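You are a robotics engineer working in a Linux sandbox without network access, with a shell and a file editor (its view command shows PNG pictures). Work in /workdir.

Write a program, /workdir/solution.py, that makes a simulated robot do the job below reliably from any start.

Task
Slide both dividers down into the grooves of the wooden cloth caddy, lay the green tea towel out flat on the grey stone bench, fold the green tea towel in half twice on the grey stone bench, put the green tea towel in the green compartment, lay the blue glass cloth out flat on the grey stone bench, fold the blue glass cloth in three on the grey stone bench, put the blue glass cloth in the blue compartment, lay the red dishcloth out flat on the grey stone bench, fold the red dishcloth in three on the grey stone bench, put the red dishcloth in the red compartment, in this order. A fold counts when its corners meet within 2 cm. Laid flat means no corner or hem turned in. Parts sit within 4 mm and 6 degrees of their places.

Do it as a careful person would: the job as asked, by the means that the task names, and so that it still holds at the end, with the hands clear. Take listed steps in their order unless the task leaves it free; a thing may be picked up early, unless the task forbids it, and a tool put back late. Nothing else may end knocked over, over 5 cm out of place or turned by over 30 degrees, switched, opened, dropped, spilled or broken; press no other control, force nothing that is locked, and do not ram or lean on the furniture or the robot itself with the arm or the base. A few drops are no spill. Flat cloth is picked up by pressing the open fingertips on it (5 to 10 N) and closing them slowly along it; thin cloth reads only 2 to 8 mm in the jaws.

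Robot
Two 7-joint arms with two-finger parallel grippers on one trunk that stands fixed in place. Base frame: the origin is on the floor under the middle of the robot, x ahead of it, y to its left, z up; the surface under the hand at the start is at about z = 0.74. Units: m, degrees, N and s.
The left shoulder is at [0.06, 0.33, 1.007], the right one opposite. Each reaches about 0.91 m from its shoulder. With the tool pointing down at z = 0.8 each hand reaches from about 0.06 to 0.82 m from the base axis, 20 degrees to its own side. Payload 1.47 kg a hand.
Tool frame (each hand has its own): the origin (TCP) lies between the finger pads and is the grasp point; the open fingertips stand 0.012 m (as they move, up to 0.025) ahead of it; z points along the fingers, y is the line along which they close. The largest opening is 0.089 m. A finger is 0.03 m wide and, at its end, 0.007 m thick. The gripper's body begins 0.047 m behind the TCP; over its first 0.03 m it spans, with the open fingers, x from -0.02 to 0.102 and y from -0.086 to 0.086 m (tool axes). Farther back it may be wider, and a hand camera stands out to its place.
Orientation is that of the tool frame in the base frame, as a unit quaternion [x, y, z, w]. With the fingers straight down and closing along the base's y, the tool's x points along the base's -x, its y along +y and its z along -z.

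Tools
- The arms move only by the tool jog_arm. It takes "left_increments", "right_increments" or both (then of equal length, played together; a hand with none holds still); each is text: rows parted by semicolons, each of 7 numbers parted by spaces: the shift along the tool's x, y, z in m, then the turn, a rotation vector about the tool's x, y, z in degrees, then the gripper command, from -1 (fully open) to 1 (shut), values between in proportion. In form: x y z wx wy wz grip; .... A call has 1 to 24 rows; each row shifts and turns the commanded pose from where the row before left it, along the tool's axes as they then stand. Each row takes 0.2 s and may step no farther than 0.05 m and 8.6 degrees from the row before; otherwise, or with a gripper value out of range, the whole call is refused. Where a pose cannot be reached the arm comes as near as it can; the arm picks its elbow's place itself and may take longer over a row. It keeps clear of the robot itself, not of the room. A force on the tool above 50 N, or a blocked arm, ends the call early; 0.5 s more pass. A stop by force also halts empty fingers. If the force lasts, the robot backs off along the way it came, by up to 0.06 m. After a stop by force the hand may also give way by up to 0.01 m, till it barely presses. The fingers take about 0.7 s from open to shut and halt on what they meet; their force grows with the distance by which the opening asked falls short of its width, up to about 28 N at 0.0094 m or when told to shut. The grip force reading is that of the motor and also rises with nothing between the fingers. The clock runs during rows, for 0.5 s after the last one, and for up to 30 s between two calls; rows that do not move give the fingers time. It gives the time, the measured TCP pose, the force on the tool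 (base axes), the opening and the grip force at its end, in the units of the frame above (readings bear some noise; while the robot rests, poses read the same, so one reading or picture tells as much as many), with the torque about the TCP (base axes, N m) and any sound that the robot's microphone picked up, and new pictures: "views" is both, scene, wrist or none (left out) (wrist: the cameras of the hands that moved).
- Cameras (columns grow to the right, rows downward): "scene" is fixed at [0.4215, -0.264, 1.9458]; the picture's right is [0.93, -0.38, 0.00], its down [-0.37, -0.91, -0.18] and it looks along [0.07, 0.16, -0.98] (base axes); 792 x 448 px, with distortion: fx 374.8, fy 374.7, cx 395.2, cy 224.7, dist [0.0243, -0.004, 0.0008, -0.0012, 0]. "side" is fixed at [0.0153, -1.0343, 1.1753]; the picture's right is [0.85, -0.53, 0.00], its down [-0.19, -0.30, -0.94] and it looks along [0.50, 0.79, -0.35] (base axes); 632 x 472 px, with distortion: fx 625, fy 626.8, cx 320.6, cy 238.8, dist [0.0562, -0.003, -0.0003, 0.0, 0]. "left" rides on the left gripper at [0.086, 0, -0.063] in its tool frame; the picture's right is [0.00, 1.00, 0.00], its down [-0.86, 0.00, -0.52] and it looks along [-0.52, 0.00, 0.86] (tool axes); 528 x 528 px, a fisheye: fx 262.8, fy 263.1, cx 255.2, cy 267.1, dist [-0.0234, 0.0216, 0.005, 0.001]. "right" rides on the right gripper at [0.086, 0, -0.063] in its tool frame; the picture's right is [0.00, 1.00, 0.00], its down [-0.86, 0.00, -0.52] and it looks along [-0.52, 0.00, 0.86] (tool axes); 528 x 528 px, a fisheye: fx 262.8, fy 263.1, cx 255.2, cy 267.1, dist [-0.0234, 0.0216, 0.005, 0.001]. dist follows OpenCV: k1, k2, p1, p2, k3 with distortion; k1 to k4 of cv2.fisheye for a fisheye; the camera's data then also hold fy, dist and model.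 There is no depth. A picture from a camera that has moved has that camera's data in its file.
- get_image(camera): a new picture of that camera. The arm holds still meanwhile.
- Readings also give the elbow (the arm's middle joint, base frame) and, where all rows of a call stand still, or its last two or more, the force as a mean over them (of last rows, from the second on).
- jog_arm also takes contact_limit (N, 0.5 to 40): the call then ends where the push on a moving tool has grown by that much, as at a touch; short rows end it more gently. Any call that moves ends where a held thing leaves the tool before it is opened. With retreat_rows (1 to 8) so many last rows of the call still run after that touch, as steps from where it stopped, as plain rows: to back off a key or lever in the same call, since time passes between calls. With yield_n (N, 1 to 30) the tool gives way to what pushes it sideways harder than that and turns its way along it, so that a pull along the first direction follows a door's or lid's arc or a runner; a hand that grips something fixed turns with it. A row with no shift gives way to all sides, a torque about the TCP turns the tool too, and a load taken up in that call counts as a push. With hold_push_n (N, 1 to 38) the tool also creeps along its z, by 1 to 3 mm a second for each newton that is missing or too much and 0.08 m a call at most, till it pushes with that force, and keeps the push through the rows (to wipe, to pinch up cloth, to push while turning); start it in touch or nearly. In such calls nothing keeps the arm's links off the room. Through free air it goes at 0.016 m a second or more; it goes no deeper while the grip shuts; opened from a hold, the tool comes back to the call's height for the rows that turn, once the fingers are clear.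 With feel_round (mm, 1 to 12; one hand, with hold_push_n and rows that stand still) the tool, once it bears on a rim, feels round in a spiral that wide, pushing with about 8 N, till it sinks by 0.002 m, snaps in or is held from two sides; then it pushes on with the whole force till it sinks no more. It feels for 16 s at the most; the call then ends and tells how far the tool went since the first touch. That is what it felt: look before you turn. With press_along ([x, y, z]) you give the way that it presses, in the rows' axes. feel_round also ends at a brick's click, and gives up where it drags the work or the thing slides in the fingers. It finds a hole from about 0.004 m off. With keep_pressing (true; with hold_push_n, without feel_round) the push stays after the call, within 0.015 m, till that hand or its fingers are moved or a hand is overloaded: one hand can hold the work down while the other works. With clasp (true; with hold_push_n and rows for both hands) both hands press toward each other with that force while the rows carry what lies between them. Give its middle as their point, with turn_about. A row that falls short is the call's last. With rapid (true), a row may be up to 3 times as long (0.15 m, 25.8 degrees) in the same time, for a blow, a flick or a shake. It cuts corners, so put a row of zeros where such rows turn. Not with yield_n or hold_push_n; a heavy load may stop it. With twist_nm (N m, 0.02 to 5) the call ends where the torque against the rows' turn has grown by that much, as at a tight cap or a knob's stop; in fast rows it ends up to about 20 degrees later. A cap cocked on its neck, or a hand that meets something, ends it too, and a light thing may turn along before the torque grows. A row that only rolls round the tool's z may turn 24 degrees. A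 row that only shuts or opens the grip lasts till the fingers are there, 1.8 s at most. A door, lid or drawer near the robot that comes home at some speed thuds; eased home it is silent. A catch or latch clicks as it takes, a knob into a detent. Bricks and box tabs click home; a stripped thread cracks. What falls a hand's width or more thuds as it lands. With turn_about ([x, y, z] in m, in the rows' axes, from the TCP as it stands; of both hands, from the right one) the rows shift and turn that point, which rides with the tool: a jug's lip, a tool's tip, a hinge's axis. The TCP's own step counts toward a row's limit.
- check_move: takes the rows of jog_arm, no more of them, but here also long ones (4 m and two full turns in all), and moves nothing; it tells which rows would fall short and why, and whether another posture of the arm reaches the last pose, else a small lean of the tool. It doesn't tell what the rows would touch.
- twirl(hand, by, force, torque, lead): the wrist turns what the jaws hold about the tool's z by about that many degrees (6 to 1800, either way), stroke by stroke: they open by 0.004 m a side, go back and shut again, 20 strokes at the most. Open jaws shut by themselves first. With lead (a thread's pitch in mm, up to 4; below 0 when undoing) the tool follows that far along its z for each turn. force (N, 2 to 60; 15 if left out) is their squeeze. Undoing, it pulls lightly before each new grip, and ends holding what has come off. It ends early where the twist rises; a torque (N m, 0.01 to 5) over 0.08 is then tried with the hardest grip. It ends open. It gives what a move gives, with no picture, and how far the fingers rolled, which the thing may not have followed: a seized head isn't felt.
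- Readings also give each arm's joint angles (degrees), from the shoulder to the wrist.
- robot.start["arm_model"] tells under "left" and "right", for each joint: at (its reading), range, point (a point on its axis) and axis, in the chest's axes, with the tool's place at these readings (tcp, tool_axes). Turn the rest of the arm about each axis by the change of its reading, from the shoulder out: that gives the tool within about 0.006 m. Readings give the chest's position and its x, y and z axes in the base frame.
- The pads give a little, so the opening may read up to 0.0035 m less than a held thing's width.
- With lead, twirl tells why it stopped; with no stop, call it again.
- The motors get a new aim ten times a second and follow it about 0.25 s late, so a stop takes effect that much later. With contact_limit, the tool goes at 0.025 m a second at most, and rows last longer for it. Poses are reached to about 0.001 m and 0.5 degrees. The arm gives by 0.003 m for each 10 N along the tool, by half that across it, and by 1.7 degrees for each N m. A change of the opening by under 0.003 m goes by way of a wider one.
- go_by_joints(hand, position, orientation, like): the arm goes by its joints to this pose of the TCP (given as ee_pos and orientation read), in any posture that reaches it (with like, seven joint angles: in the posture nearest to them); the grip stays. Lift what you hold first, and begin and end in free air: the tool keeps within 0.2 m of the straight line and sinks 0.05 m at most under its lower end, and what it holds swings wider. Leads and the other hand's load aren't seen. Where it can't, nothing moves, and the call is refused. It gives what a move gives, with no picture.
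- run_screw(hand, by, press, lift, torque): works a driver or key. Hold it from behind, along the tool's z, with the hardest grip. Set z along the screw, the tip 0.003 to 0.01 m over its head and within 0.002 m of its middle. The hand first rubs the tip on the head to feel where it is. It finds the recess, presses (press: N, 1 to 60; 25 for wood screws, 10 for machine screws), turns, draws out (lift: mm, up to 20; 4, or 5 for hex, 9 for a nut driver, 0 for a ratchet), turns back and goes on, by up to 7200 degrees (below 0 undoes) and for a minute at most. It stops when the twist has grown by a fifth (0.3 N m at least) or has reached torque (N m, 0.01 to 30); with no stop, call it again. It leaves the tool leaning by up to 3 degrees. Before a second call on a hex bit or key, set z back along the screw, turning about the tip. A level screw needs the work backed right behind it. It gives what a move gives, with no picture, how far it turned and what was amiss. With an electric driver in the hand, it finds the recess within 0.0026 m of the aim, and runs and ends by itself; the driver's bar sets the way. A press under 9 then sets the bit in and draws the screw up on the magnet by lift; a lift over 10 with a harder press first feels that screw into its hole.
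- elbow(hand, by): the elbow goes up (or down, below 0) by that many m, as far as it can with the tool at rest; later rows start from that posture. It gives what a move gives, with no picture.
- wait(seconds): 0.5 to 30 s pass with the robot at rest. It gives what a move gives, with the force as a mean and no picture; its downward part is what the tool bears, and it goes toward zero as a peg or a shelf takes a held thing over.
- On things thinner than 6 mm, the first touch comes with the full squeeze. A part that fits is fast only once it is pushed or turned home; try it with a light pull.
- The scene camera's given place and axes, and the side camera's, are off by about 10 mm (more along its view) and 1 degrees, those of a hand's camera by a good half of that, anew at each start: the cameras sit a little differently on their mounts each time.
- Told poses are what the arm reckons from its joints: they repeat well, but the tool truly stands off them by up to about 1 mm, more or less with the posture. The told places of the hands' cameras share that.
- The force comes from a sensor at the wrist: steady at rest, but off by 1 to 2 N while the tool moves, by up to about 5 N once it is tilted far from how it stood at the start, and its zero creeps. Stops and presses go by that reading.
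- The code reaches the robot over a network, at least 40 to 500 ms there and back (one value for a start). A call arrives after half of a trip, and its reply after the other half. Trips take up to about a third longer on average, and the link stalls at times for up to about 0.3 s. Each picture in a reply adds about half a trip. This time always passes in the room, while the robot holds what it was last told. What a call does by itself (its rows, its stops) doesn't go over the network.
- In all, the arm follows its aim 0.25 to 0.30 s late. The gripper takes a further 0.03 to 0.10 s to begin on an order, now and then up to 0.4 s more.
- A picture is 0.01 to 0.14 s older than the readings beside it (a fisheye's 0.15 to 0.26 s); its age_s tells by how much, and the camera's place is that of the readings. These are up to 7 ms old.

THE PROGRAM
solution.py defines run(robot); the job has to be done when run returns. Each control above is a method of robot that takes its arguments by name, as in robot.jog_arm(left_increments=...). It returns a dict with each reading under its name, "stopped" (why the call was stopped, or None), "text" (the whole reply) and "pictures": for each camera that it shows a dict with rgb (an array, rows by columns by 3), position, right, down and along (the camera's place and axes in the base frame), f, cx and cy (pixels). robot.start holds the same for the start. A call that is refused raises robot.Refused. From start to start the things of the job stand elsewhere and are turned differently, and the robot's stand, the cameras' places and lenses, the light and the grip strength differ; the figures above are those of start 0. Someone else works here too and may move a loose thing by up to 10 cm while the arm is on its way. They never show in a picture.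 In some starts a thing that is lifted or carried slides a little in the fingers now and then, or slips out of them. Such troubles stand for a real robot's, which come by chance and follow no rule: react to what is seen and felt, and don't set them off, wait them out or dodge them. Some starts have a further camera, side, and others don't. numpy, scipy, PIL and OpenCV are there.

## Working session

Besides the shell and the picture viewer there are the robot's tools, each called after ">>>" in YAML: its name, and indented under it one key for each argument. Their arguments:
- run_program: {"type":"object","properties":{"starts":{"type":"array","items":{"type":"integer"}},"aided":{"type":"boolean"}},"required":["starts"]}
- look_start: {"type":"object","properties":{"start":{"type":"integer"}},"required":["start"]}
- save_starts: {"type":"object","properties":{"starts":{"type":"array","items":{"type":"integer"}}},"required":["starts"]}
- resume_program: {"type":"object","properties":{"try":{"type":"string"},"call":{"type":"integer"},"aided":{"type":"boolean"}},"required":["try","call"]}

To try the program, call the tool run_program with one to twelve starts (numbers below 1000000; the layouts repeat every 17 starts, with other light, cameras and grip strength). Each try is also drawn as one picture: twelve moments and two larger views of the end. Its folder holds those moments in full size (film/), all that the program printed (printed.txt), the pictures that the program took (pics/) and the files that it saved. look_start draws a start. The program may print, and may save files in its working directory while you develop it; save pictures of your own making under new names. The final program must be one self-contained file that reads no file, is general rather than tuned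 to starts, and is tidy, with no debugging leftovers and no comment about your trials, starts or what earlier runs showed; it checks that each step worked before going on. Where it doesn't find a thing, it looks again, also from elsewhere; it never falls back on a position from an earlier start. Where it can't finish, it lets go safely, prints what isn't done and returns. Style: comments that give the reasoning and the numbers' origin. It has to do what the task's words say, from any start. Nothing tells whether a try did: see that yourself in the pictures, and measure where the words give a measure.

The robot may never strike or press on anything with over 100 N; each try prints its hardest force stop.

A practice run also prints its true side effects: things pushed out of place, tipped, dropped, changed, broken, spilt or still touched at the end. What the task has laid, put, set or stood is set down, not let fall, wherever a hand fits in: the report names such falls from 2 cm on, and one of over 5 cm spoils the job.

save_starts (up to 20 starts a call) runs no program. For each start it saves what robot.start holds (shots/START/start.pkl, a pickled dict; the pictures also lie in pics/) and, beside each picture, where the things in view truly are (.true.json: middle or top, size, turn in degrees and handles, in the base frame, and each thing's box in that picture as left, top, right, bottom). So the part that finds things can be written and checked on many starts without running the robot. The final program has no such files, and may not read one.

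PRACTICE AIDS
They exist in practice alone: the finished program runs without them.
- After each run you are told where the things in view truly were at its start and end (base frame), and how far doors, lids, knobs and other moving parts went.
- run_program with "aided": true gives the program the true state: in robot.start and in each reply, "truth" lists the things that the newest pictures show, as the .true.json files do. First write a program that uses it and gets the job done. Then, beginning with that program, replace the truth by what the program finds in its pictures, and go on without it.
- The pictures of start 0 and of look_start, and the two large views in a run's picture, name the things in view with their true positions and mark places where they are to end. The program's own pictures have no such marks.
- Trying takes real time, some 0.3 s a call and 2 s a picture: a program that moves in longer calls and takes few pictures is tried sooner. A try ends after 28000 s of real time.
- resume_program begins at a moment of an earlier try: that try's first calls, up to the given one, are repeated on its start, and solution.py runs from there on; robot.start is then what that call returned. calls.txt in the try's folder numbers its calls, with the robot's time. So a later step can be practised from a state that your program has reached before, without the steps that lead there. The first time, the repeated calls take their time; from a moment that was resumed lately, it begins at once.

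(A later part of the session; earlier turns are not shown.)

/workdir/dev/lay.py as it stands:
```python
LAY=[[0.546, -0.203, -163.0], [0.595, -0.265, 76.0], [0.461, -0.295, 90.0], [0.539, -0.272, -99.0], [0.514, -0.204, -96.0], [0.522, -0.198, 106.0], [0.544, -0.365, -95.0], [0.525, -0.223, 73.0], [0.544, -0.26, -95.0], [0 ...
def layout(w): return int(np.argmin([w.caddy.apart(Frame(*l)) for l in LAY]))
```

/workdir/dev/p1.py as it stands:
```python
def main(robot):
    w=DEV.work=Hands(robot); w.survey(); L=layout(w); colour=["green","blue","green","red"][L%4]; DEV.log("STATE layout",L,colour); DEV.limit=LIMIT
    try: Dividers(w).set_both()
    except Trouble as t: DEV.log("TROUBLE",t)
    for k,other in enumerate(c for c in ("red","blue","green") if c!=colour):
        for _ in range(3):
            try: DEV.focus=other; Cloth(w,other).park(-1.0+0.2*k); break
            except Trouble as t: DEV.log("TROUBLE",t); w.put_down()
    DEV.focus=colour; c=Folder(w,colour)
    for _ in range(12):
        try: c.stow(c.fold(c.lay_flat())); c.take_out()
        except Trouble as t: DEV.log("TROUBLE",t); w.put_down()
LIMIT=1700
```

```bash
cd /workdir/dev; ls; wc -l src/*.py devlog.py lay.py p1.py fake.py fake2.py
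```

```text
b58.py
b60.py
base0.py
build.py
crop.py
devlog.py
e1.py
e2.py
e3.py
e4.py
e5.py
e6.py
e7.py
e8.py
ed.py
fake.py
fake2.py
gath.py
kin0.py
lay.py
lg.py
lib.py
mk.py
mont.py
p1.py
pitch.py
show.sh
src
src_old1
st.sh
t.py
tipdata.py
tools.py
x1.py
x2.py
x3.py
x4.py
x5.py
x6.py
x7.py
x8.py
x9.py
xlib.py
  313 src/a_motion.py
   90 src/b_vision.py
  226 src/c_caddy.py
  133 src/d_outline.py
  112 src/e_work.py
  118 src/f_dividers.py
  240 src/g_hands.py
  215 src/h_cloth.py
  158 src/i_fold.py
   90 devlog.py
    2 lay.py
   13 p1.py
   38 fake.py
   33 fake2.py
 1781 total
```

```bash
cd /workdir/dev; cat src/a_*.py
```

```text
import re
import time

import cv2
import numpy as np
from scipy import ndimage
from scipy.optimize import least_squares
from scipy.spatial.transform import Rotation

HANDS = ("left", "right")
OTHER = {"left": "right", "right": "left"}
SIDE = {"left": 1.0, "right": -1.0}
FULL_GAP = 0.089
EMPTY_GAP = 0.0008  # cloth reads 2 mm or more in the jaws
UPPER_ARM, FOREARM = 0.298, 0.351
BENCH_Z = 0.74
CORNERS = np.array([[-1, -1], [1, -1], [1, 1], [-1, 1]])
UP = np.array([0.0, 0.0, 1.0])


class Trouble(Exception):
    """A step went wrong in a way that calls for a new look and a new attempt."""


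class NoRoom(Trouble):
    """A move was not begun, because an arm would have hit something."""


# ---------------------------------------------------------------- geometry

def norm(v):
    return float(np.linalg.norm(v))


def unit(v):
    return np.asarray(v, float) / max(norm(v), 1e-9)


def heading(deg):
    return np.array([np.cos(np.radians(deg)), np.sin(np.radians(deg))])


def bearing(v):
    return float(np.degrees(np.arctan2(v[1], v[0])))


def across(v):
    return np.array([-v[1], v[0]])


def wrap(deg, period=360.0):
    return (deg + period / 2) % period - period / 2


def at(xy, z):
    """Plan positions (one or many) lifted to the height z."""
    xy = np.asarray(xy, float)[..., :2]
    return np.concatenate([xy, np.broadcast_to(z, xy.shape[:-1])[..., None]], axis=-1)


def turned(rotvec_deg):
    return cv2.Rodrigues(np.radians(np.asarray(rotvec_deg, float)))[0]


def tool_axes(yaw, lean=(0.0, 0.0)):
    """Fingers down, turned by yaw, then swung |lean| degrees toward the plan direction lean.

    The camera then looks toward heading(yaw) and the jaws close across that direction.
    """
    return turned([lean[1], -lean[0], 0]) @ turned([0, 0, yaw]) @ np.diag([-1.0, 1.0, -1.0])


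def tip_length(gap):
    """Fingertips ahead of the TCP: an arc from 25 mm (shut) to 12 mm (open), per the data sheet."""
    return 0.025 - 0.013 * (gap / FULL_GAP) ** 2.6


class Pose:
    """Where a hand is or shall go. yaw is not wrapped, so that it also tells the way round."""

    def __init__(self, p, yaw, lean=(0.0, 0.0), gap=0.0):
        self.p, self.yaw = np.array(p, float), float(yaw)
        self.lean, self.gap = np.array(lean, float), float(gap)

    def but(self, **changes):
        return Pose(**{**vars(self), **changes})

    def shifted(self, by):
        return self.but(p=self.p + by)

    def opened(self, gap):
        return tip_pose(self.tip, self.yaw, self.lean, gap)

    def toward(self, goal, part):
        return Pose(**{k: v + (vars(goal)[k] - v) * part for k, v in vars(self).items()})

    @property
    def axes(self):
        return tool_axes(self.yaw, self.lean)

    @property
    def tip(self):
        return self.p + self.axes[:, 2] * tip_length(self.gap)


def tip_pose(tip, yaw, lean=(0.0, 0.0), gap=0.0):
    """The pose that brings the point between the fingertips to tip."""
    return Pose(np.asarray(tip) - tool_axes(yaw, lean)[:, 2] * tip_length(gap), yaw, lean, gap)


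# ---------------------------------------------------------------- arms

class Arms:
    """Turns poses in the base frame into rows of jog_arm, and keeps the newest readings."""

    def __init__(self, robot):
        self.robot, self.read = robot, robot.start
        chest = np.array(self.read["chest position"])
        model = robot.start["arm_model"]
        self.shoulder = {h: chest + model[h]["point"][0] for h in HANDS}
        # The arms are mirror images: their first and last joints count in opposite senses.
        self.sense = {h: model[h]["axis"][0][2] for h in HANDS}
        self.asked_gap = {h: FULL_GAP for h in HANDS}

    def gap(self, hand):
        return self.read[hand + "_finger_gap"]

    def holds(self, hand):
        return self.asked_gap[hand] == 0 and self.gap(hand) > EMPTY_GAP

    def force(self, hand):
        return np.array(self.read[hand + "_contact_force"])

    def axes(self, hand):
        return Rotation.from_quat(self.read[hand + "_orientation"]).as_matrix()

    def pose(self, hand):
        p, axes = np.array(self.read[hand + "_ee_pos"]), self.axes(hand)
        lean = unit(axes[:2, 2]) * np.degrees(np.arctan2(norm(axes[:2, 2]), -axes[2, 2]))
        yaw = bearing(-(turned([lean[1], -lean[0], 0]).T @ axes)[:, 0])
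        by_wrist = self.middle_yaw(hand, p) - self.sense[hand] * self.read[hand + "_joint angles"][6]
        return Pose(p, by_wrist + wrap(yaw - by_wrist), lean, self.asked_gap[hand])

    def middle_yaw(self, hand, p):
        """The yaw at which the last joint stands mid-range; it turns 175 degrees either way."""
        return bearing(np.asarray(p)[:2] - self.shoulder[hand][:2]) + 180

    def yaws(self, hand, p, yaw, period=180.0, slack=25.0):
        """All yaws equal to this one, up to period, that leave the last joint some slack."""
        middle = self.middle_yaw(hand, p)
        options = middle + wrap(yaw - middle, period) + period * np.arange(-2, 3)
        return [float(y) for y in options if abs(y - middle) <= 175 - slack]

    def wrist(self, hand, pose):
        """By arm_model it lies 0.247 m behind the TCP and 0.076 m off the tool's axis, on the near side."""
        along = pose.axes[:, 2]
        behind = pose.p - 0.247 * along
        radial = unit(behind[:2] - self.shoulder[hand][:2])
        return behind - 0.076 * unit(np.cross(along, [-radial[1], radial[0], 0]))

    def stretch(self, hand, pose):
        """Distance from shoulder to wrist: 0.644 m when the arm is straight."""
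        return norm(self.wrist(hand, pose) - self.shoulder[hand])

    def body(self, hand, pose):
        """Centres and radii of spheres that cover the hand and, with the elbow upright, the forearm."""
        finger, link = pose.gap / 2 + 0.005, 0.03 + 0.4 * pose.gap
        parts = np.array([[0, finger, 0, 0.017], [0, -finger, 0, 0.017], [0, link, -0.05, 0.022],
                          [0, -link, -0.05, 0.022], [0.086, 0, -0.066, 0.024], [-0.045, 0, -0.07, 0.022],
                          [0, 0.02, -0.1, 0.043], [0, -0.02, -0.1, 0.043], [0, 0, -0.16, 0.05], [0, 0, -0.235, 0.058]])
        wrist = self.wrist(hand, pose)
        out = wrist - self.shoulder[hand]
        part = (UPPER_ARM ** 2 - FOREARM ** 2 + out @ out) / (2 * out @ out)
        rise = np.sqrt(max(UPPER_ARM ** 2 - part ** 2 * out @ out, 0))
        elbow = self.shoulder[hand] + part * out + rise * unit(UP - out * out[2] / (out @ out))
        return (np.vstack([pose.p + parts[:, :3] @ pose.axes.T, np.linspace(wrist, elbow, 5)]),
                np.r_[parts[:, 3], np.linspace(0.06, 0.08, 5)])

    def margins(self, poses):
        """The distances that the arms keep from each other and from the room, with these poses."""
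        bodies = {h: self.body(h, poses.get(h) or self.pose(h)) for h in HANDS}
        (left, left_radii), (right, right_radii) = bodies.values()
        apart = np.linalg.norm(left[:, None] - right, axis=-1) - left_radii[:, None] - right_radii
        # The fingers, first in a body, are there to touch things.
        room = [self.room_around(bodies[h][0][2:]) - bodies[h][1][2:] for h in poses]
        return np.concatenate([apart.min(axis=0), *room, [self.elbow_room(h, bodies[h][0]) for h in poses]])

    def elbow_room(self, hand, body):
        """The elbow has its housing on one side, out to 0.115 m, and it wanders. Once the upper arm
        tips back past the vertical, the elbow gives way sideways rather than backward."""
        wrist, elbow, shoulder = body[-5], body[-1], self.shoulder[hand]
        back = max((elbow - shoulder)[:2] @ heading(self.middle_yaw(hand, wrist)), 0)
        sideways = shoulder + [0, SIDE[hand] * 1.2 * back, UPPER_ARM]
        return float((self.room_around(np.array([elbow, sideways])) - [0.14, 0.12]).min())

    def clearance(self, poses):
        return float(self.margins(poses).min())

    def room_around(self, points):
        """How far each point is from what stands in the room."""
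        raise NotImplementedError

    def check_way(self, track):
        """The robot's own guard knows neither the room nor the cameras on the hands."""
        least = min(0.0, self.clearance(track[0]) - 0.003)
        if any(self.clearance(poses) < least for poses in track[1:]):
            DEV.log("NO ROOM", np.argmin([self.clearance(p) for p in track]), len(track), round(min(self.clearance(p) for p in track), 3), {h[0]: (p.p, round(p.yaw), p.lean.round()) for h, p in track[-1].items()})  #DEV
            raise NoRoom("there is no room for that move")

    def reaches(self, hand, pose):
        return 0.16 < self.stretch(hand, pose) < 0.632

    def within_reach(self, hand, pose):
        """The pose, leaning outward about the fingertips no more than the arm needs."""
        outward = heading(self.middle_yaw(hand, pose.p) - 180)
        for degrees in range(0, 56, 2):
            option = tip_pose(pose.tip, pose.yaw, pose.lean + outward * degrees, pose.gap)
            if self.stretch(hand, option) < 0.625:
                break
        return option

    def play(self, rows, **options):
        """rows: for each hand a list of (shift, turn, opening) in tool axes."""
        text = {h + "_increments": "; ".join(
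            " ".join(f"{v:.5f}" for v in (*shift, *turn, np.clip(1 - 2 * gap / FULL_GAP, -1, 1)))
            for shift, turn, gap in rows[h]) for h in rows}
        self.read = self.robot.jog_arm(**text, **options)
        for hand in rows:
            self.asked_gap[hand] = rows[hand][-1][2]
        return self.read["stopped"]

    def track(self, waypoints, speed):
        """Poses row by row, on straight lines from where the hands are through waypoints ({hand: Pose})."""
        hands = [h for h in HANDS if any(h in w for w in waypoints)]
        track = [{h: self.pose(h) for h in hands}]
        for waypoint in waypoints:
            start = track[-1]
            goal = {**start, **waypoint}
            # A row lasts 0.2 s and may hold 0.05 m and 8.6 degrees.
            count = max(max(norm(goal[h].p - start[h].p) / (0.2 * speed),
                            norm([goal[h].yaw - start[h].yaw, *(goal[h].lean - start[h].lean)]) / 8.0)
                        for h in hands)
            count = max(1, int(np.ceil(count)))
            track += [{h: start[h].toward(goal[h], (i + 1) / count) for h in hands} for i in range(count)]
        return track

    def eased(self, track):
        """The track with the same fingertips, but the wrists swung as far as reach and room demand."""
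        def posed(change):
            return {h: tip_pose(p.tip, p.yaw + c[0], p.lean + c[1:], p.gap)
                    for (h, p), c in zip(wanted.items(), change.reshape(-1, 3))}

        def faults(change):
            poses = posed(change)
            limits = [(self.stretch(h, p) - 0.618, 0.22 - self.stretch(h, p),
                       (abs(p.yaw - self.middle_yaw(h, p.p)) - 158) / 1000) for h, p in poses.items()]
            excess = np.maximum(np.r_[np.ravel(limits), 0.012 - self.margins(poses)], 0)
            return np.r_[excess / 0.003, change / 30, (change - before) / 40]

        out, before = track[:1], np.zeros(3 * len(track[0]))
        for wanted in track[1:]:
            if norm(faults(before)) > 0.01:
                before = least_squares(faults, before, method="lm", ftol=1e-3, max_nfev=60).x
            out.append(posed(before))
        return out

    def carry(self, *waypoints, speed=0.24, **options):
        """Like move, where only the fingertips' way matters."""
        return self.move(*self.eased(self.track(waypoints, 0.9 * speed))[1:], speed=speed, **options)

    def move(self, *waypoints, speed=0.24, **options):
        """Go through waypoints in straight lines. Tells whether a touch ended it."""
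        track = self.track(waypoints, speed)
        hands = list(track[0])
        self.check_way(track)
        while len(track) > 1:
            rows = {h: [(a[h].axes.T @ (b[h].p - a[h].p),
                         Rotation.from_matrix(a[h].axes.T @ b[h].axes).as_rotvec(degrees=True), b[h].gap)
                        for a, b in zip(track, track[1:25])] for h in hands}
            loaded = [h for h in HANDS if self.holds(h)]
            stopped = self.play(rows, **options)
            if not stopped:
                track = track[24:]
            elif "left the tool" in stopped and all(self.gap(h) > EMPTY_GAP for h in loaded):
                # Fingers that merely rested on something set this stop off too, as they rise.
                track = self.track(track[int(re.search(r"row (\d+)", stopped + "row 1")[1]):], speed)
            elif "contact_limit" in options:
                return True
            else:
                raise Trouble(stopped)
        return False

    def go(self, hand, *poses, **options):
        return self.move(*({hand: pose} for pose in poses), **options)

    def set_gap(self, gaps):
        self.play({h: [(np.zeros(3), np.zeros(3), gap)] for h, gap in gaps.items()})

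    def swing(self, hand, pose):
        """Go there through free air and arrive with the elbow upright, where it clears the walls.
        Straight moves let the elbow wander, so every cycle of work holds one of these."""
        self.check_way([{hand: self.pose(hand).toward(pose, part)} for part in np.linspace(0, 1, 10)])
        middle, sense = self.middle_yaw(hand, pose.p), self.sense[hand]
        upright = [sense * (middle - 180), 10.0, 0.0, 100.0, 0.0, 80.0, sense * (middle - pose.yaw)]
        try:
            self.read = self.robot.go_by_joints(hand=hand, position=pose.p.tolist(), like=upright,
                                                orientation=Rotation.from_matrix(pose.axes).as_quat().tolist())
        except self.robot.Refused as e:  #DEV
            DEV.log("SWING REFUSED", e); self.go(hand, pose.but(gap=self.asked_gap[hand]))  #DEV
        except self.robot.Refused:
            self.go(hand, pose.but(gap=self.asked_gap[hand]))
        if self.read["stopped"]:
            raise Trouble(self.read["stopped"])
```

```bash
cd /workdir/dev; cat src/b_*.py src/c_*.py
```

```text
# ---------------------------------------------------------------- pictures

class View:
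    """A picture with its camera. mount (shift in m, turn in degrees, in the camera's own axes)
    corrects the told place of the camera."""

    def __init__(self, picture, mount=np.zeros(6)):
        self.picture, self.rgb = picture, picture["rgb"]
        told = np.array([picture[k] for k in ("right", "down", "along")], float).T
        told = Rotation.from_matrix(told).as_matrix()
        self.position = np.asarray(picture["position"], float) + told @ mount[:3]
        self.axes = told @ turned(mount[3:])
        self.fisheye = picture.get("model") == "fisheye"

    def pixels(self, points):
        """Columns and rows of points in the base frame; far off the picture for what is not in view."""
        pic = self.picture
        q = (np.asarray(points, float) - self.position) @ self.axes
        k = np.r_[pic.get("dist", []), np.zeros(5)]
        off_axis = np.hypot(q[..., 0], q[..., 1]) + 1e-12
        angle = np.arctan2(off_axis, q[..., 2])
        if self.fisheye:
            a2 = angle ** 2
            scale = angle * (1 + a2 * (k[0] + a2 * (k[1] + a2 * (k[2] + a2 * k[3])))) / off_axis
            x, y = q[..., 0] * scale, q[..., 1] * scale
        else:
            depth = np.maximum(q[..., 2], 1e-3)
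            u, v = q[..., 0] / depth, q[..., 1] / depth
            r2 = u * u + v * v
            scale = 1 + r2 * (k[0] + r2 * (k[1] + r2 * k[4]))
            x = u * scale + 2 * k[2] * u * v + k[3] * (r2 + 2 * u * u)
            y = v * scale + 2 * k[3] * u * v + k[2] * (r2 + 2 * v * v)
        out = np.stack([pic["f"] * x + pic["cx"], pic.get("fy", pic["f"]) * y + pic["cy"]], axis=-1)
        out[angle > 1.05] = -1000  # the fisheye's picture circle ends about 61 degrees off its axis
        return out

    def sample(self, points, layer=None):
        """The picture (or a layer of its size) at a two-dimensional array of points."""
        layer = self.rgb if layer is None else layer
        return cv2.remap(layer.astype(np.float32), self.pixels(points).astype(np.float32), None, cv2.INTER_LINEAR)

    def sees(self, points):
        """Which points are in the picture and, for a hand's camera, above the fingers in it."""
        px = self.pixels(points)
        rows, columns = self.rgb.shape[:2]
        last_row = self.picture["cy"] + 0.10 * self.picture["f"] if self.fisheye else rows - 2
        return (px[..., 0] > 1) & (px[..., 0] < columns - 2) & (px[..., 1] > 1) & (px[..., 1] < last_row)


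class Grid:
    """A patch of a level plane, for seeing pictures from straight above. Rows go along x."""

    def __init__(self, low, high, z, cell):
        self.low, self.cell = np.array(low, float), cell
        x, y = (np.arange(low[i], high[i], cell) for i in (0, 1))
        self.xy = np.stack(np.meshgrid(x, y, indexing="ij"), axis=-1)
        self.points = at(self.xy, z)

    def value(self, layer, xy):
        index = (np.asarray(xy) - self.low) / self.cell
        flat = index.reshape(-1, 2).T
        return ndimage.map_coordinates(layer.astype(np.float32), flat, order=1).reshape(index.shape[:-1])

    def disc(self, radius):
        size = 2 * int(round(radius / self.cell)) + 1
        return cv2.getStructuringElement(cv2.MORPH_ELLIPSE, (size, size))


def balanced(picture):
    """The picture with its colour cast and exposure taken out: the stone becomes a grey of 120."""
    view = View(picture)
    grid = Grid((0.34, -0.95), (0.78, 0.48), BENCH_Z, 0.008)
    distance = np.linalg.norm(grid.points - view.position, axis=-1)
    rgb = view.sample(grid.points)[view.sees(grid.points) & (distance < 2.5 * (view.position[2] - BENCH_Z))]
    pale = rgb[(rgb.min(axis=1) > 0.72 * rgb.max(axis=1)) & (rgb.min(axis=1) > 25)]
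    if len(pale) < 30:
        return picture
    return {**picture, "rgb": (picture["rgb"] * (120 / np.median(pale, axis=0))).astype(np.float32)}


def tint(rgb, colour):
    """How strongly a pixel shows the colour, whatever the brightness: about 0 for stone, walls and
    white, 0.3 to 0.6 for the dyed cloths and the caddy's floors."""
    r, g, b = np.moveaxis(np.asarray(rgb, np.float32), -1, 0)
    if colour == "green":
        return (g - np.maximum(r, b)) / (g + 8)
    if colour == "blue":
        return (b - np.maximum(r, g)) / (b + 8)
    # Wood is reddish too, but its green stands well above its blue.
    return (r - g - 1.5 * np.abs(g - b)) / (r + 8)
# ---------------------------------------------------------------- the caddy

# The caddy's make, in its own axes: u runs along the dividers, v from the red end to the green.
CADDY_HALF = np.array([0.152, 0.210])
CADDY_WALL = 0.006
CADDY_FLOOR = BENCH_Z + 0.005
CADDY_RIM = BENCH_Z + 0.050
COMPARTMENTS = {"green": (0.1188, 0.170), "blue": (-0.0286, 0.112), "red": (-0.1477, 0.112)}  # middle, width in v
GROOVES = (0.0305, -0.0882)
LINING_HALF_LENGTH = 0.1365  # the coloured floors end short of the walls ...
LINING_INSET = 0.002  # ... and of the dividers


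class Frame:
    """Place and turn of a thing on the bench."""

    def __init__(self, x, y, yaw):
        self.centre, self.yaw = np.array([x, y], float), float(yaw)
        self.u = heading(yaw)
        self.v = across(self.u)

    def to_base(self, uv):
        return self.centre + np.asarray(uv, float) @ np.array([self.u, self.v])

    def to_own(self, xy):
        return (np.asarray(xy, float)[..., :2] - self.centre) @ np.array([self.u, self.v]).T

    def apart(self, other, period=360.0):
        """How far points 0.15 m from the middle differ between the two."""
        return norm(self.centre - other.centre) + 0.15 * abs(np.radians(wrap(self.yaw - other.yaw, period)))


def woodiness(rgb):
    r, g, b = np.moveaxis(np.asarray(rgb, np.float32), -1, 0)
    return np.minimum(g - b, 3 * (r - g) + 0.1 * r) / (r + 8)


def best_match(grid, layers, template, yaws, half):
    """Slide and turn template(uv) over the layers; gives the best frame and its score."""
    count = int(half / grid.cell)
    offsets = np.stack(np.meshgrid(*[np.arange(-count, count + 1) * grid.cell] * 2, indexing="ij"), axis=-1)
    layers = cv2.copyMakeBorder(layers.astype(np.float32), *[count] * 4, cv2.BORDER_CONSTANT)
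    best = (None, -np.inf)
    for yaw in yaws:
        weights = template(Frame(0, 0, yaw).to_own(offsets)).astype(np.float32)
        score = cv2.matchTemplate(layers, weights, cv2.TM_CCORR) / weights[weights > 0].sum()
        peak = np.unravel_index(score.argmax(), score.shape)
        if score[peak] > best[1]:
            best = (Frame(*grid.xy[peak], yaw), float(score[peak]))
    return best


def spot_caddy(view, near=None):
    """The caddy to about 5 mm, by its three floors and its rim; None if it is not in the picture."""
    def template(uv):
        beyond = (np.abs(uv) - CADDY_HALF).max(axis=-1)
        floors = [(np.abs(uv[..., 0]) < LINING_HALF_LENGTH) & (np.abs(uv[..., 1] - middle) < width / 2 - LINING_INSET)
                  for middle, width in COMPARTMENTS.values()]
        rim = 3.0 * (np.abs(beyond + 0.004) < 0.005) - 2.0 * (np.abs(beyond - 0.009) < 0.005)
        return np.stack([np.where(f, 1.0, -0.5 * (beyond < 0.02)) for f in floors] + [rim], axis=-1)

    def search(low, high, cell, yaws):
        grid = Grid(low, high, CADDY_FLOOR, cell)
        floor, rim = view.sample(grid.points), view.sample(at(grid.xy, CADDY_RIM))
        layers = np.stack([tint(floor, c) > 0.14 for c in COMPARTMENTS] + [woodiness(rim) > 0.12], axis=-1)
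        return best_match(grid, layers, template, yaws, 0.28)

    if near is None:
        frame, _ = search((0.1, -0.9), (1.0, 0.9), 0.01, np.arange(0, 360, 5))
    else:
        frame, _ = search(near.centre - 0.42, near.centre + 0.42, 0.01, near.yaw + np.arange(-40, 41, 5))
    frame, score = search(frame.centre - 0.3, frame.centre + 0.3, 0.004, frame.yaw + np.arange(-5, 6, 1))
    DEV.log("spot caddy", frame.centre, frame.yaw, round(score, 2))  #DEV
    return frame if score > 0.22 else None


def lining_edges(view, caddy, reach, colours, walls):
    """Where the edges of the coloured floors show, looked for within reach of where caddy puts them.
    walls: v of the dividers that stand in it. Gives the model's points and normals, and the pixels."""
    steps = np.linspace(-reach, reach, 41)
    eye, found = caddy.to_own(view.position), []
    for colour in colours:
        middle, width = COMPARTMENTS[colour]
        half = np.array([LINING_HALF_LENGTH, width / 2 - LINING_INSET])
        sides = [(np.array([0, middle]) + n * half + across(n) * t, n)
                 for n in np.array([[1.0, 0], [-1, 0], [0, 1], [0, -1]])
                 for t in np.arange(0.015 - abs(across(n) @ half), abs(across(n) @ half) - 0.014, 0.006)]
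        uv, normal = (np.array(a) for a in zip(*sides))
        # The line of sight has to leave by the open top without crossing a wall or a divider.
        at_rim = uv + (eye - uv) * (CADDY_RIM - CADDY_FLOOR) / (view.position[2] - CADDY_FLOOR)
        keep = (np.abs(at_rim) < CADDY_HALF - CADDY_WALL - 0.003).all(axis=1)
        for v in walls:
            keep &= (at_rim[:, 1] - v) * np.sign(uv[:, 1] - v) > 0.007
        keep &= view.sees(at(caddy.to_base(uv), CADDY_FLOOR))
        if not keep.any():
            continue
        uv, normal = uv[keep], normal[keep]
        profile = view.sample(at(caddy.to_base(uv[:, None] + steps[:, None] * normal[:, None]), CADDY_FLOOR))
        inner, outer = profile[:, :6].mean(axis=1), profile[:, -6:].mean(axis=1)
        keep = (tint(inner, colour) > 0.14) & (tint(outer, colour) < 0.1)
        if keep.sum() < 5:
            continue
        # The share of floor colour in each sample, blind to how brightly the wood is lit.
        wood = unit(np.median(outer[keep], axis=0))
        own = inner - np.outer(inner @ wood, wood)
        share = np.einsum("nsc,nc->ns", profile, own) / ((own ** 2).sum(axis=1)[:, None] + 1e-6)
        offset = (np.clip(2 * share - 0.5, 0, 1).mean(axis=1) - 0.5) * (2 * reach * 41 / 40)
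        pixels = view.pixels(at(caddy.to_base(uv + offset[:, None] * normal), CADDY_FLOOR))
        found.append(np.hstack([uv, normal, pixels])[keep])
    found = np.vstack(found) if found else np.zeros((0, 6))
    return found[:, :2], found[:, 2:4], found[:, 4:]


def fit_caddy(pictures, caddy, mount, free, colours=tuple(COMPARTMENTS), walls=()):
    """Fit the floors' edges in pictures of one camera. free names what may change: "caddy", "mount".
    Gives both, or None where the edges do not fit."""
    # The mounts are off by some 5 to 10 mm and 0.5 to 1 degree; a tight prior holds a part fixed.
    spread = np.r_[np.array([0.05, 0.05, 10]) * (1 if "caddy" in free else 1e-5),
                   np.repeat([0.006, 0.6], 3) * (1 if "mount" in free else 1e-4)]
    first = np.r_[caddy.centre, caddy.yaw, mount]

    def misses(z):
        x, out = first + z * spread, []
        for picture, (uv, normal, seen) in zip(pictures, edges):
            view, frame = View(picture, x[3:]), Frame(*x[:3])
            a, b = (view.pixels(at(frame.to_base(p), CADDY_FLOOR)) for p in (uv, uv + 0.002 * normal[:, ::-1]))
            along = (b - a) / (np.linalg.norm(b - a, axis=1, keepdims=True) + 1e-9)
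            out.append((seen - a)[:, 0] * along[:, 1] - (seen - a)[:, 1] * along[:, 0])
        return np.concatenate(out + [0.2 * z])

    z = np.zeros(9)
    for reach in (0.016, 0.009, 0.006, 0.006):
        x = first + z * spread
        edges = [lining_edges(View(p, x[3:]), Frame(*x[:3]), reach, colours, walls) for p in pictures]
        normals = np.abs(np.vstack([e[1] for e in edges]))
        if normals.sum(axis=0).min() < 6:
            return None
        z = least_squares(misses, z, loss="soft_l1", f_scale=0.3, max_nfev=25).x
    x = first + z * spread
    DEV.log("fit caddy", x, "n", normals.sum(axis=0), "median miss", np.median(np.abs(misses(z))).round(3))  #DEV
    return (Frame(*x[:3]), x[3:]) if np.median(np.abs(misses(z))) < 0.6 else None


# ---------------------------------------------------------------- the dividers and the bench

DIVIDER_HALF_LENGTH = 0.1445
DIVIDER_HEIGHT = 0.045
DIVIDER_TOP = BENCH_Z + 0.049  # as it stands in its tray
TRAY_HALF = np.array([0.165, 0.05])
BENCH_DEPTH = 0.564


def spot_tray(view, caddy, near=None):
    """The pink tray, on the right hand's half of the bench, to about 1 cm; None if it is not in the picture."""
    def template(uv):
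        beyond = (np.abs(uv) - TRAY_HALF).max(axis=-1)
        return np.where(beyond < 0, 1.0, -1.0 * (beyond < 0.03))

    low, high = ((0.1, -1.0), (1.0, 0.0)) if near is None else (near.centre - 0.35, near.centre + 0.35)
    grid = Grid(low, high, BENCH_Z + 0.01, 0.006)
    r, g, b = np.moveaxis(view.sample(grid.points), -1, 0)
    # Pink has more red and more blue than green; stone, wood and the red cloth lack the one or the other.
    pink = (r > 1.2 * g) & (r < 1.95 * g) & (b > 0.92 * g) & (r > 1.08 * b) & (r > 35)
    pink &= (np.abs(caddy.to_own(grid.xy)) > CADDY_HALF).any(axis=-1)
    frame, score = best_match(grid, pink, template, np.arange(0, 180, 3), 0.21)
    DEV.log("spot tray", frame.centre, frame.yaw, round(score, 2))  #DEV
    return frame if score > 0.3 else None


def fit_divider(view, guess, top):
    """The bright top edge of an upright divider, within 12 mm of guess and seen from above, or None."""
    frame = guess
    for reach in (0.012, 0.004):
        u, v = np.arange(-0.18, 0.1801, 0.0005), np.arange(-0.02, 0.0201, 0.00025)
        uv = np.stack(np.meshgrid(u, v, indexing="ij"), axis=-1)
        white = view.sample(at(frame.to_base(uv), top)).min(axis=-1)
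        smooth = ndimage.gaussian_filter(white, (6, 4))
        # A 5 mm edge stands out against what lies 6 mm (24 samples) to either side.
        ridge = smooth - np.maximum(np.roll(smooth, 24, axis=1), np.roll(smooth, -24, axis=1))
        rows = np.flatnonzero(np.abs(u) < 0.125)[::10]
        peaks = np.where(np.abs(v) < reach, ridge[rows], -np.inf).argmax(axis=1)
        if np.median(ridge[rows, peaks] / (smooth[rows, peaks] + 5)) < 0.15:
            return None
        middles = []
        for row, peak in zip(rows, peaks):
            band = slice(peak - 20, peak + 21)
            above = np.clip((smooth[row, band] - smooth[row, peak]) / max(ridge[row, peak], 1) + 0.6, 0, 0.3)
            middles.append(v[band] @ above / above.sum())
        slope, offset = least_squares(lambda x: x[0] * u[rows] + x[1] - middles, [0, np.median(middles)],
                                      loss="soft_l1", f_scale=2e-4).x
        line = ndimage.map_coordinates(white, [np.arange(len(u)), (slope * u + offset - v[0]) / 0.00025],
                                       order=1, mode="nearest")
        # Whatever is darker than the white edge counts alike, so that only its own ends stand out.
        level = np.median(line[rows])
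        rise = ndimage.gaussian_filter1d(np.maximum(line / level, 0.72), 3, order=1)
        shifts = np.arange(-0.03, 0.03, 0.0002)
        ends = np.interp(shifts - DIVIDER_HALF_LENGTH, u, rise) - np.interp(shifts + DIVIDER_HALF_LENGTH, u, rise)
        shift = shifts[ends.argmax()]
        frame = Frame(*frame.to_base([shift, offset + slope * shift]), frame.yaw + np.degrees(np.arctan(slope)))
    DEV.log("fit divider", frame.centre, round(frame.yaw, 2), "ends", u[:140][rise[:140].argmax()], u[-140:][rise[-140:].argmin()])  #DEV
    return frame


def bench_limits(across_view, end_view):
    """x of the bench's front edge and of the wall behind it, from a view across the bench, and y of
    the wall at its left end, from a view toward that."""
    grid = Grid((0.12, -0.1), (1.05, 0.8), BENCH_Z, 0.003)
    x, y = grid.xy[:, 0, 0], grid.xy[0, :, 1]

    def profile(view, where, axis):
        """The typical colour along one axis of the bench; the median passes over what lies on it."""
        hidden = np.repeat(~(view.sees(grid.points) & where)[..., None], 3, axis=-1)
        line = np.ma.median(np.ma.masked_array(view.sample(grid.points) + 3, hidden), axis=axis)
        known = np.flatnonzero((~hidden[..., 0]).sum(axis=axis) > 15)
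        return np.array([np.interp(np.arange(len(line)), known, line.data[known, c]) for c in range(3)])

    def wall_foot(r, g, b):
        """A wall's foot is a dark crease, beyond which the hue turns from greenish to bluish."""
        return 2 * ndimage.gaussian_filter1d(np.log(g), 3, order=2) + ndimage.gaussian_filter1d(np.log(b / g), 3, order=1)

    along_x = profile(across_view, (y < 0.3)[None, :], 1)
    front = x[np.where((x > 0.18) & (x < 0.45), ndimage.gaussian_filter1d(along_x[1], 1.5, order=1), -np.inf).argmax()]
    back = x[np.where(np.abs(x - front - BENCH_DEPTH) < 0.03, wall_foot(*along_x), -np.inf).argmax()]
    along_y = profile(end_view, ((x > front + 0.02) & (x < back - 0.02))[:, None], 0)
    left = y[np.where(y > 0.42, wall_foot(*along_y), -np.inf).argmax()]
    return float(front + 0.006), float(back - 0.012), float(left - 0.012)  # less the width of the blur
```

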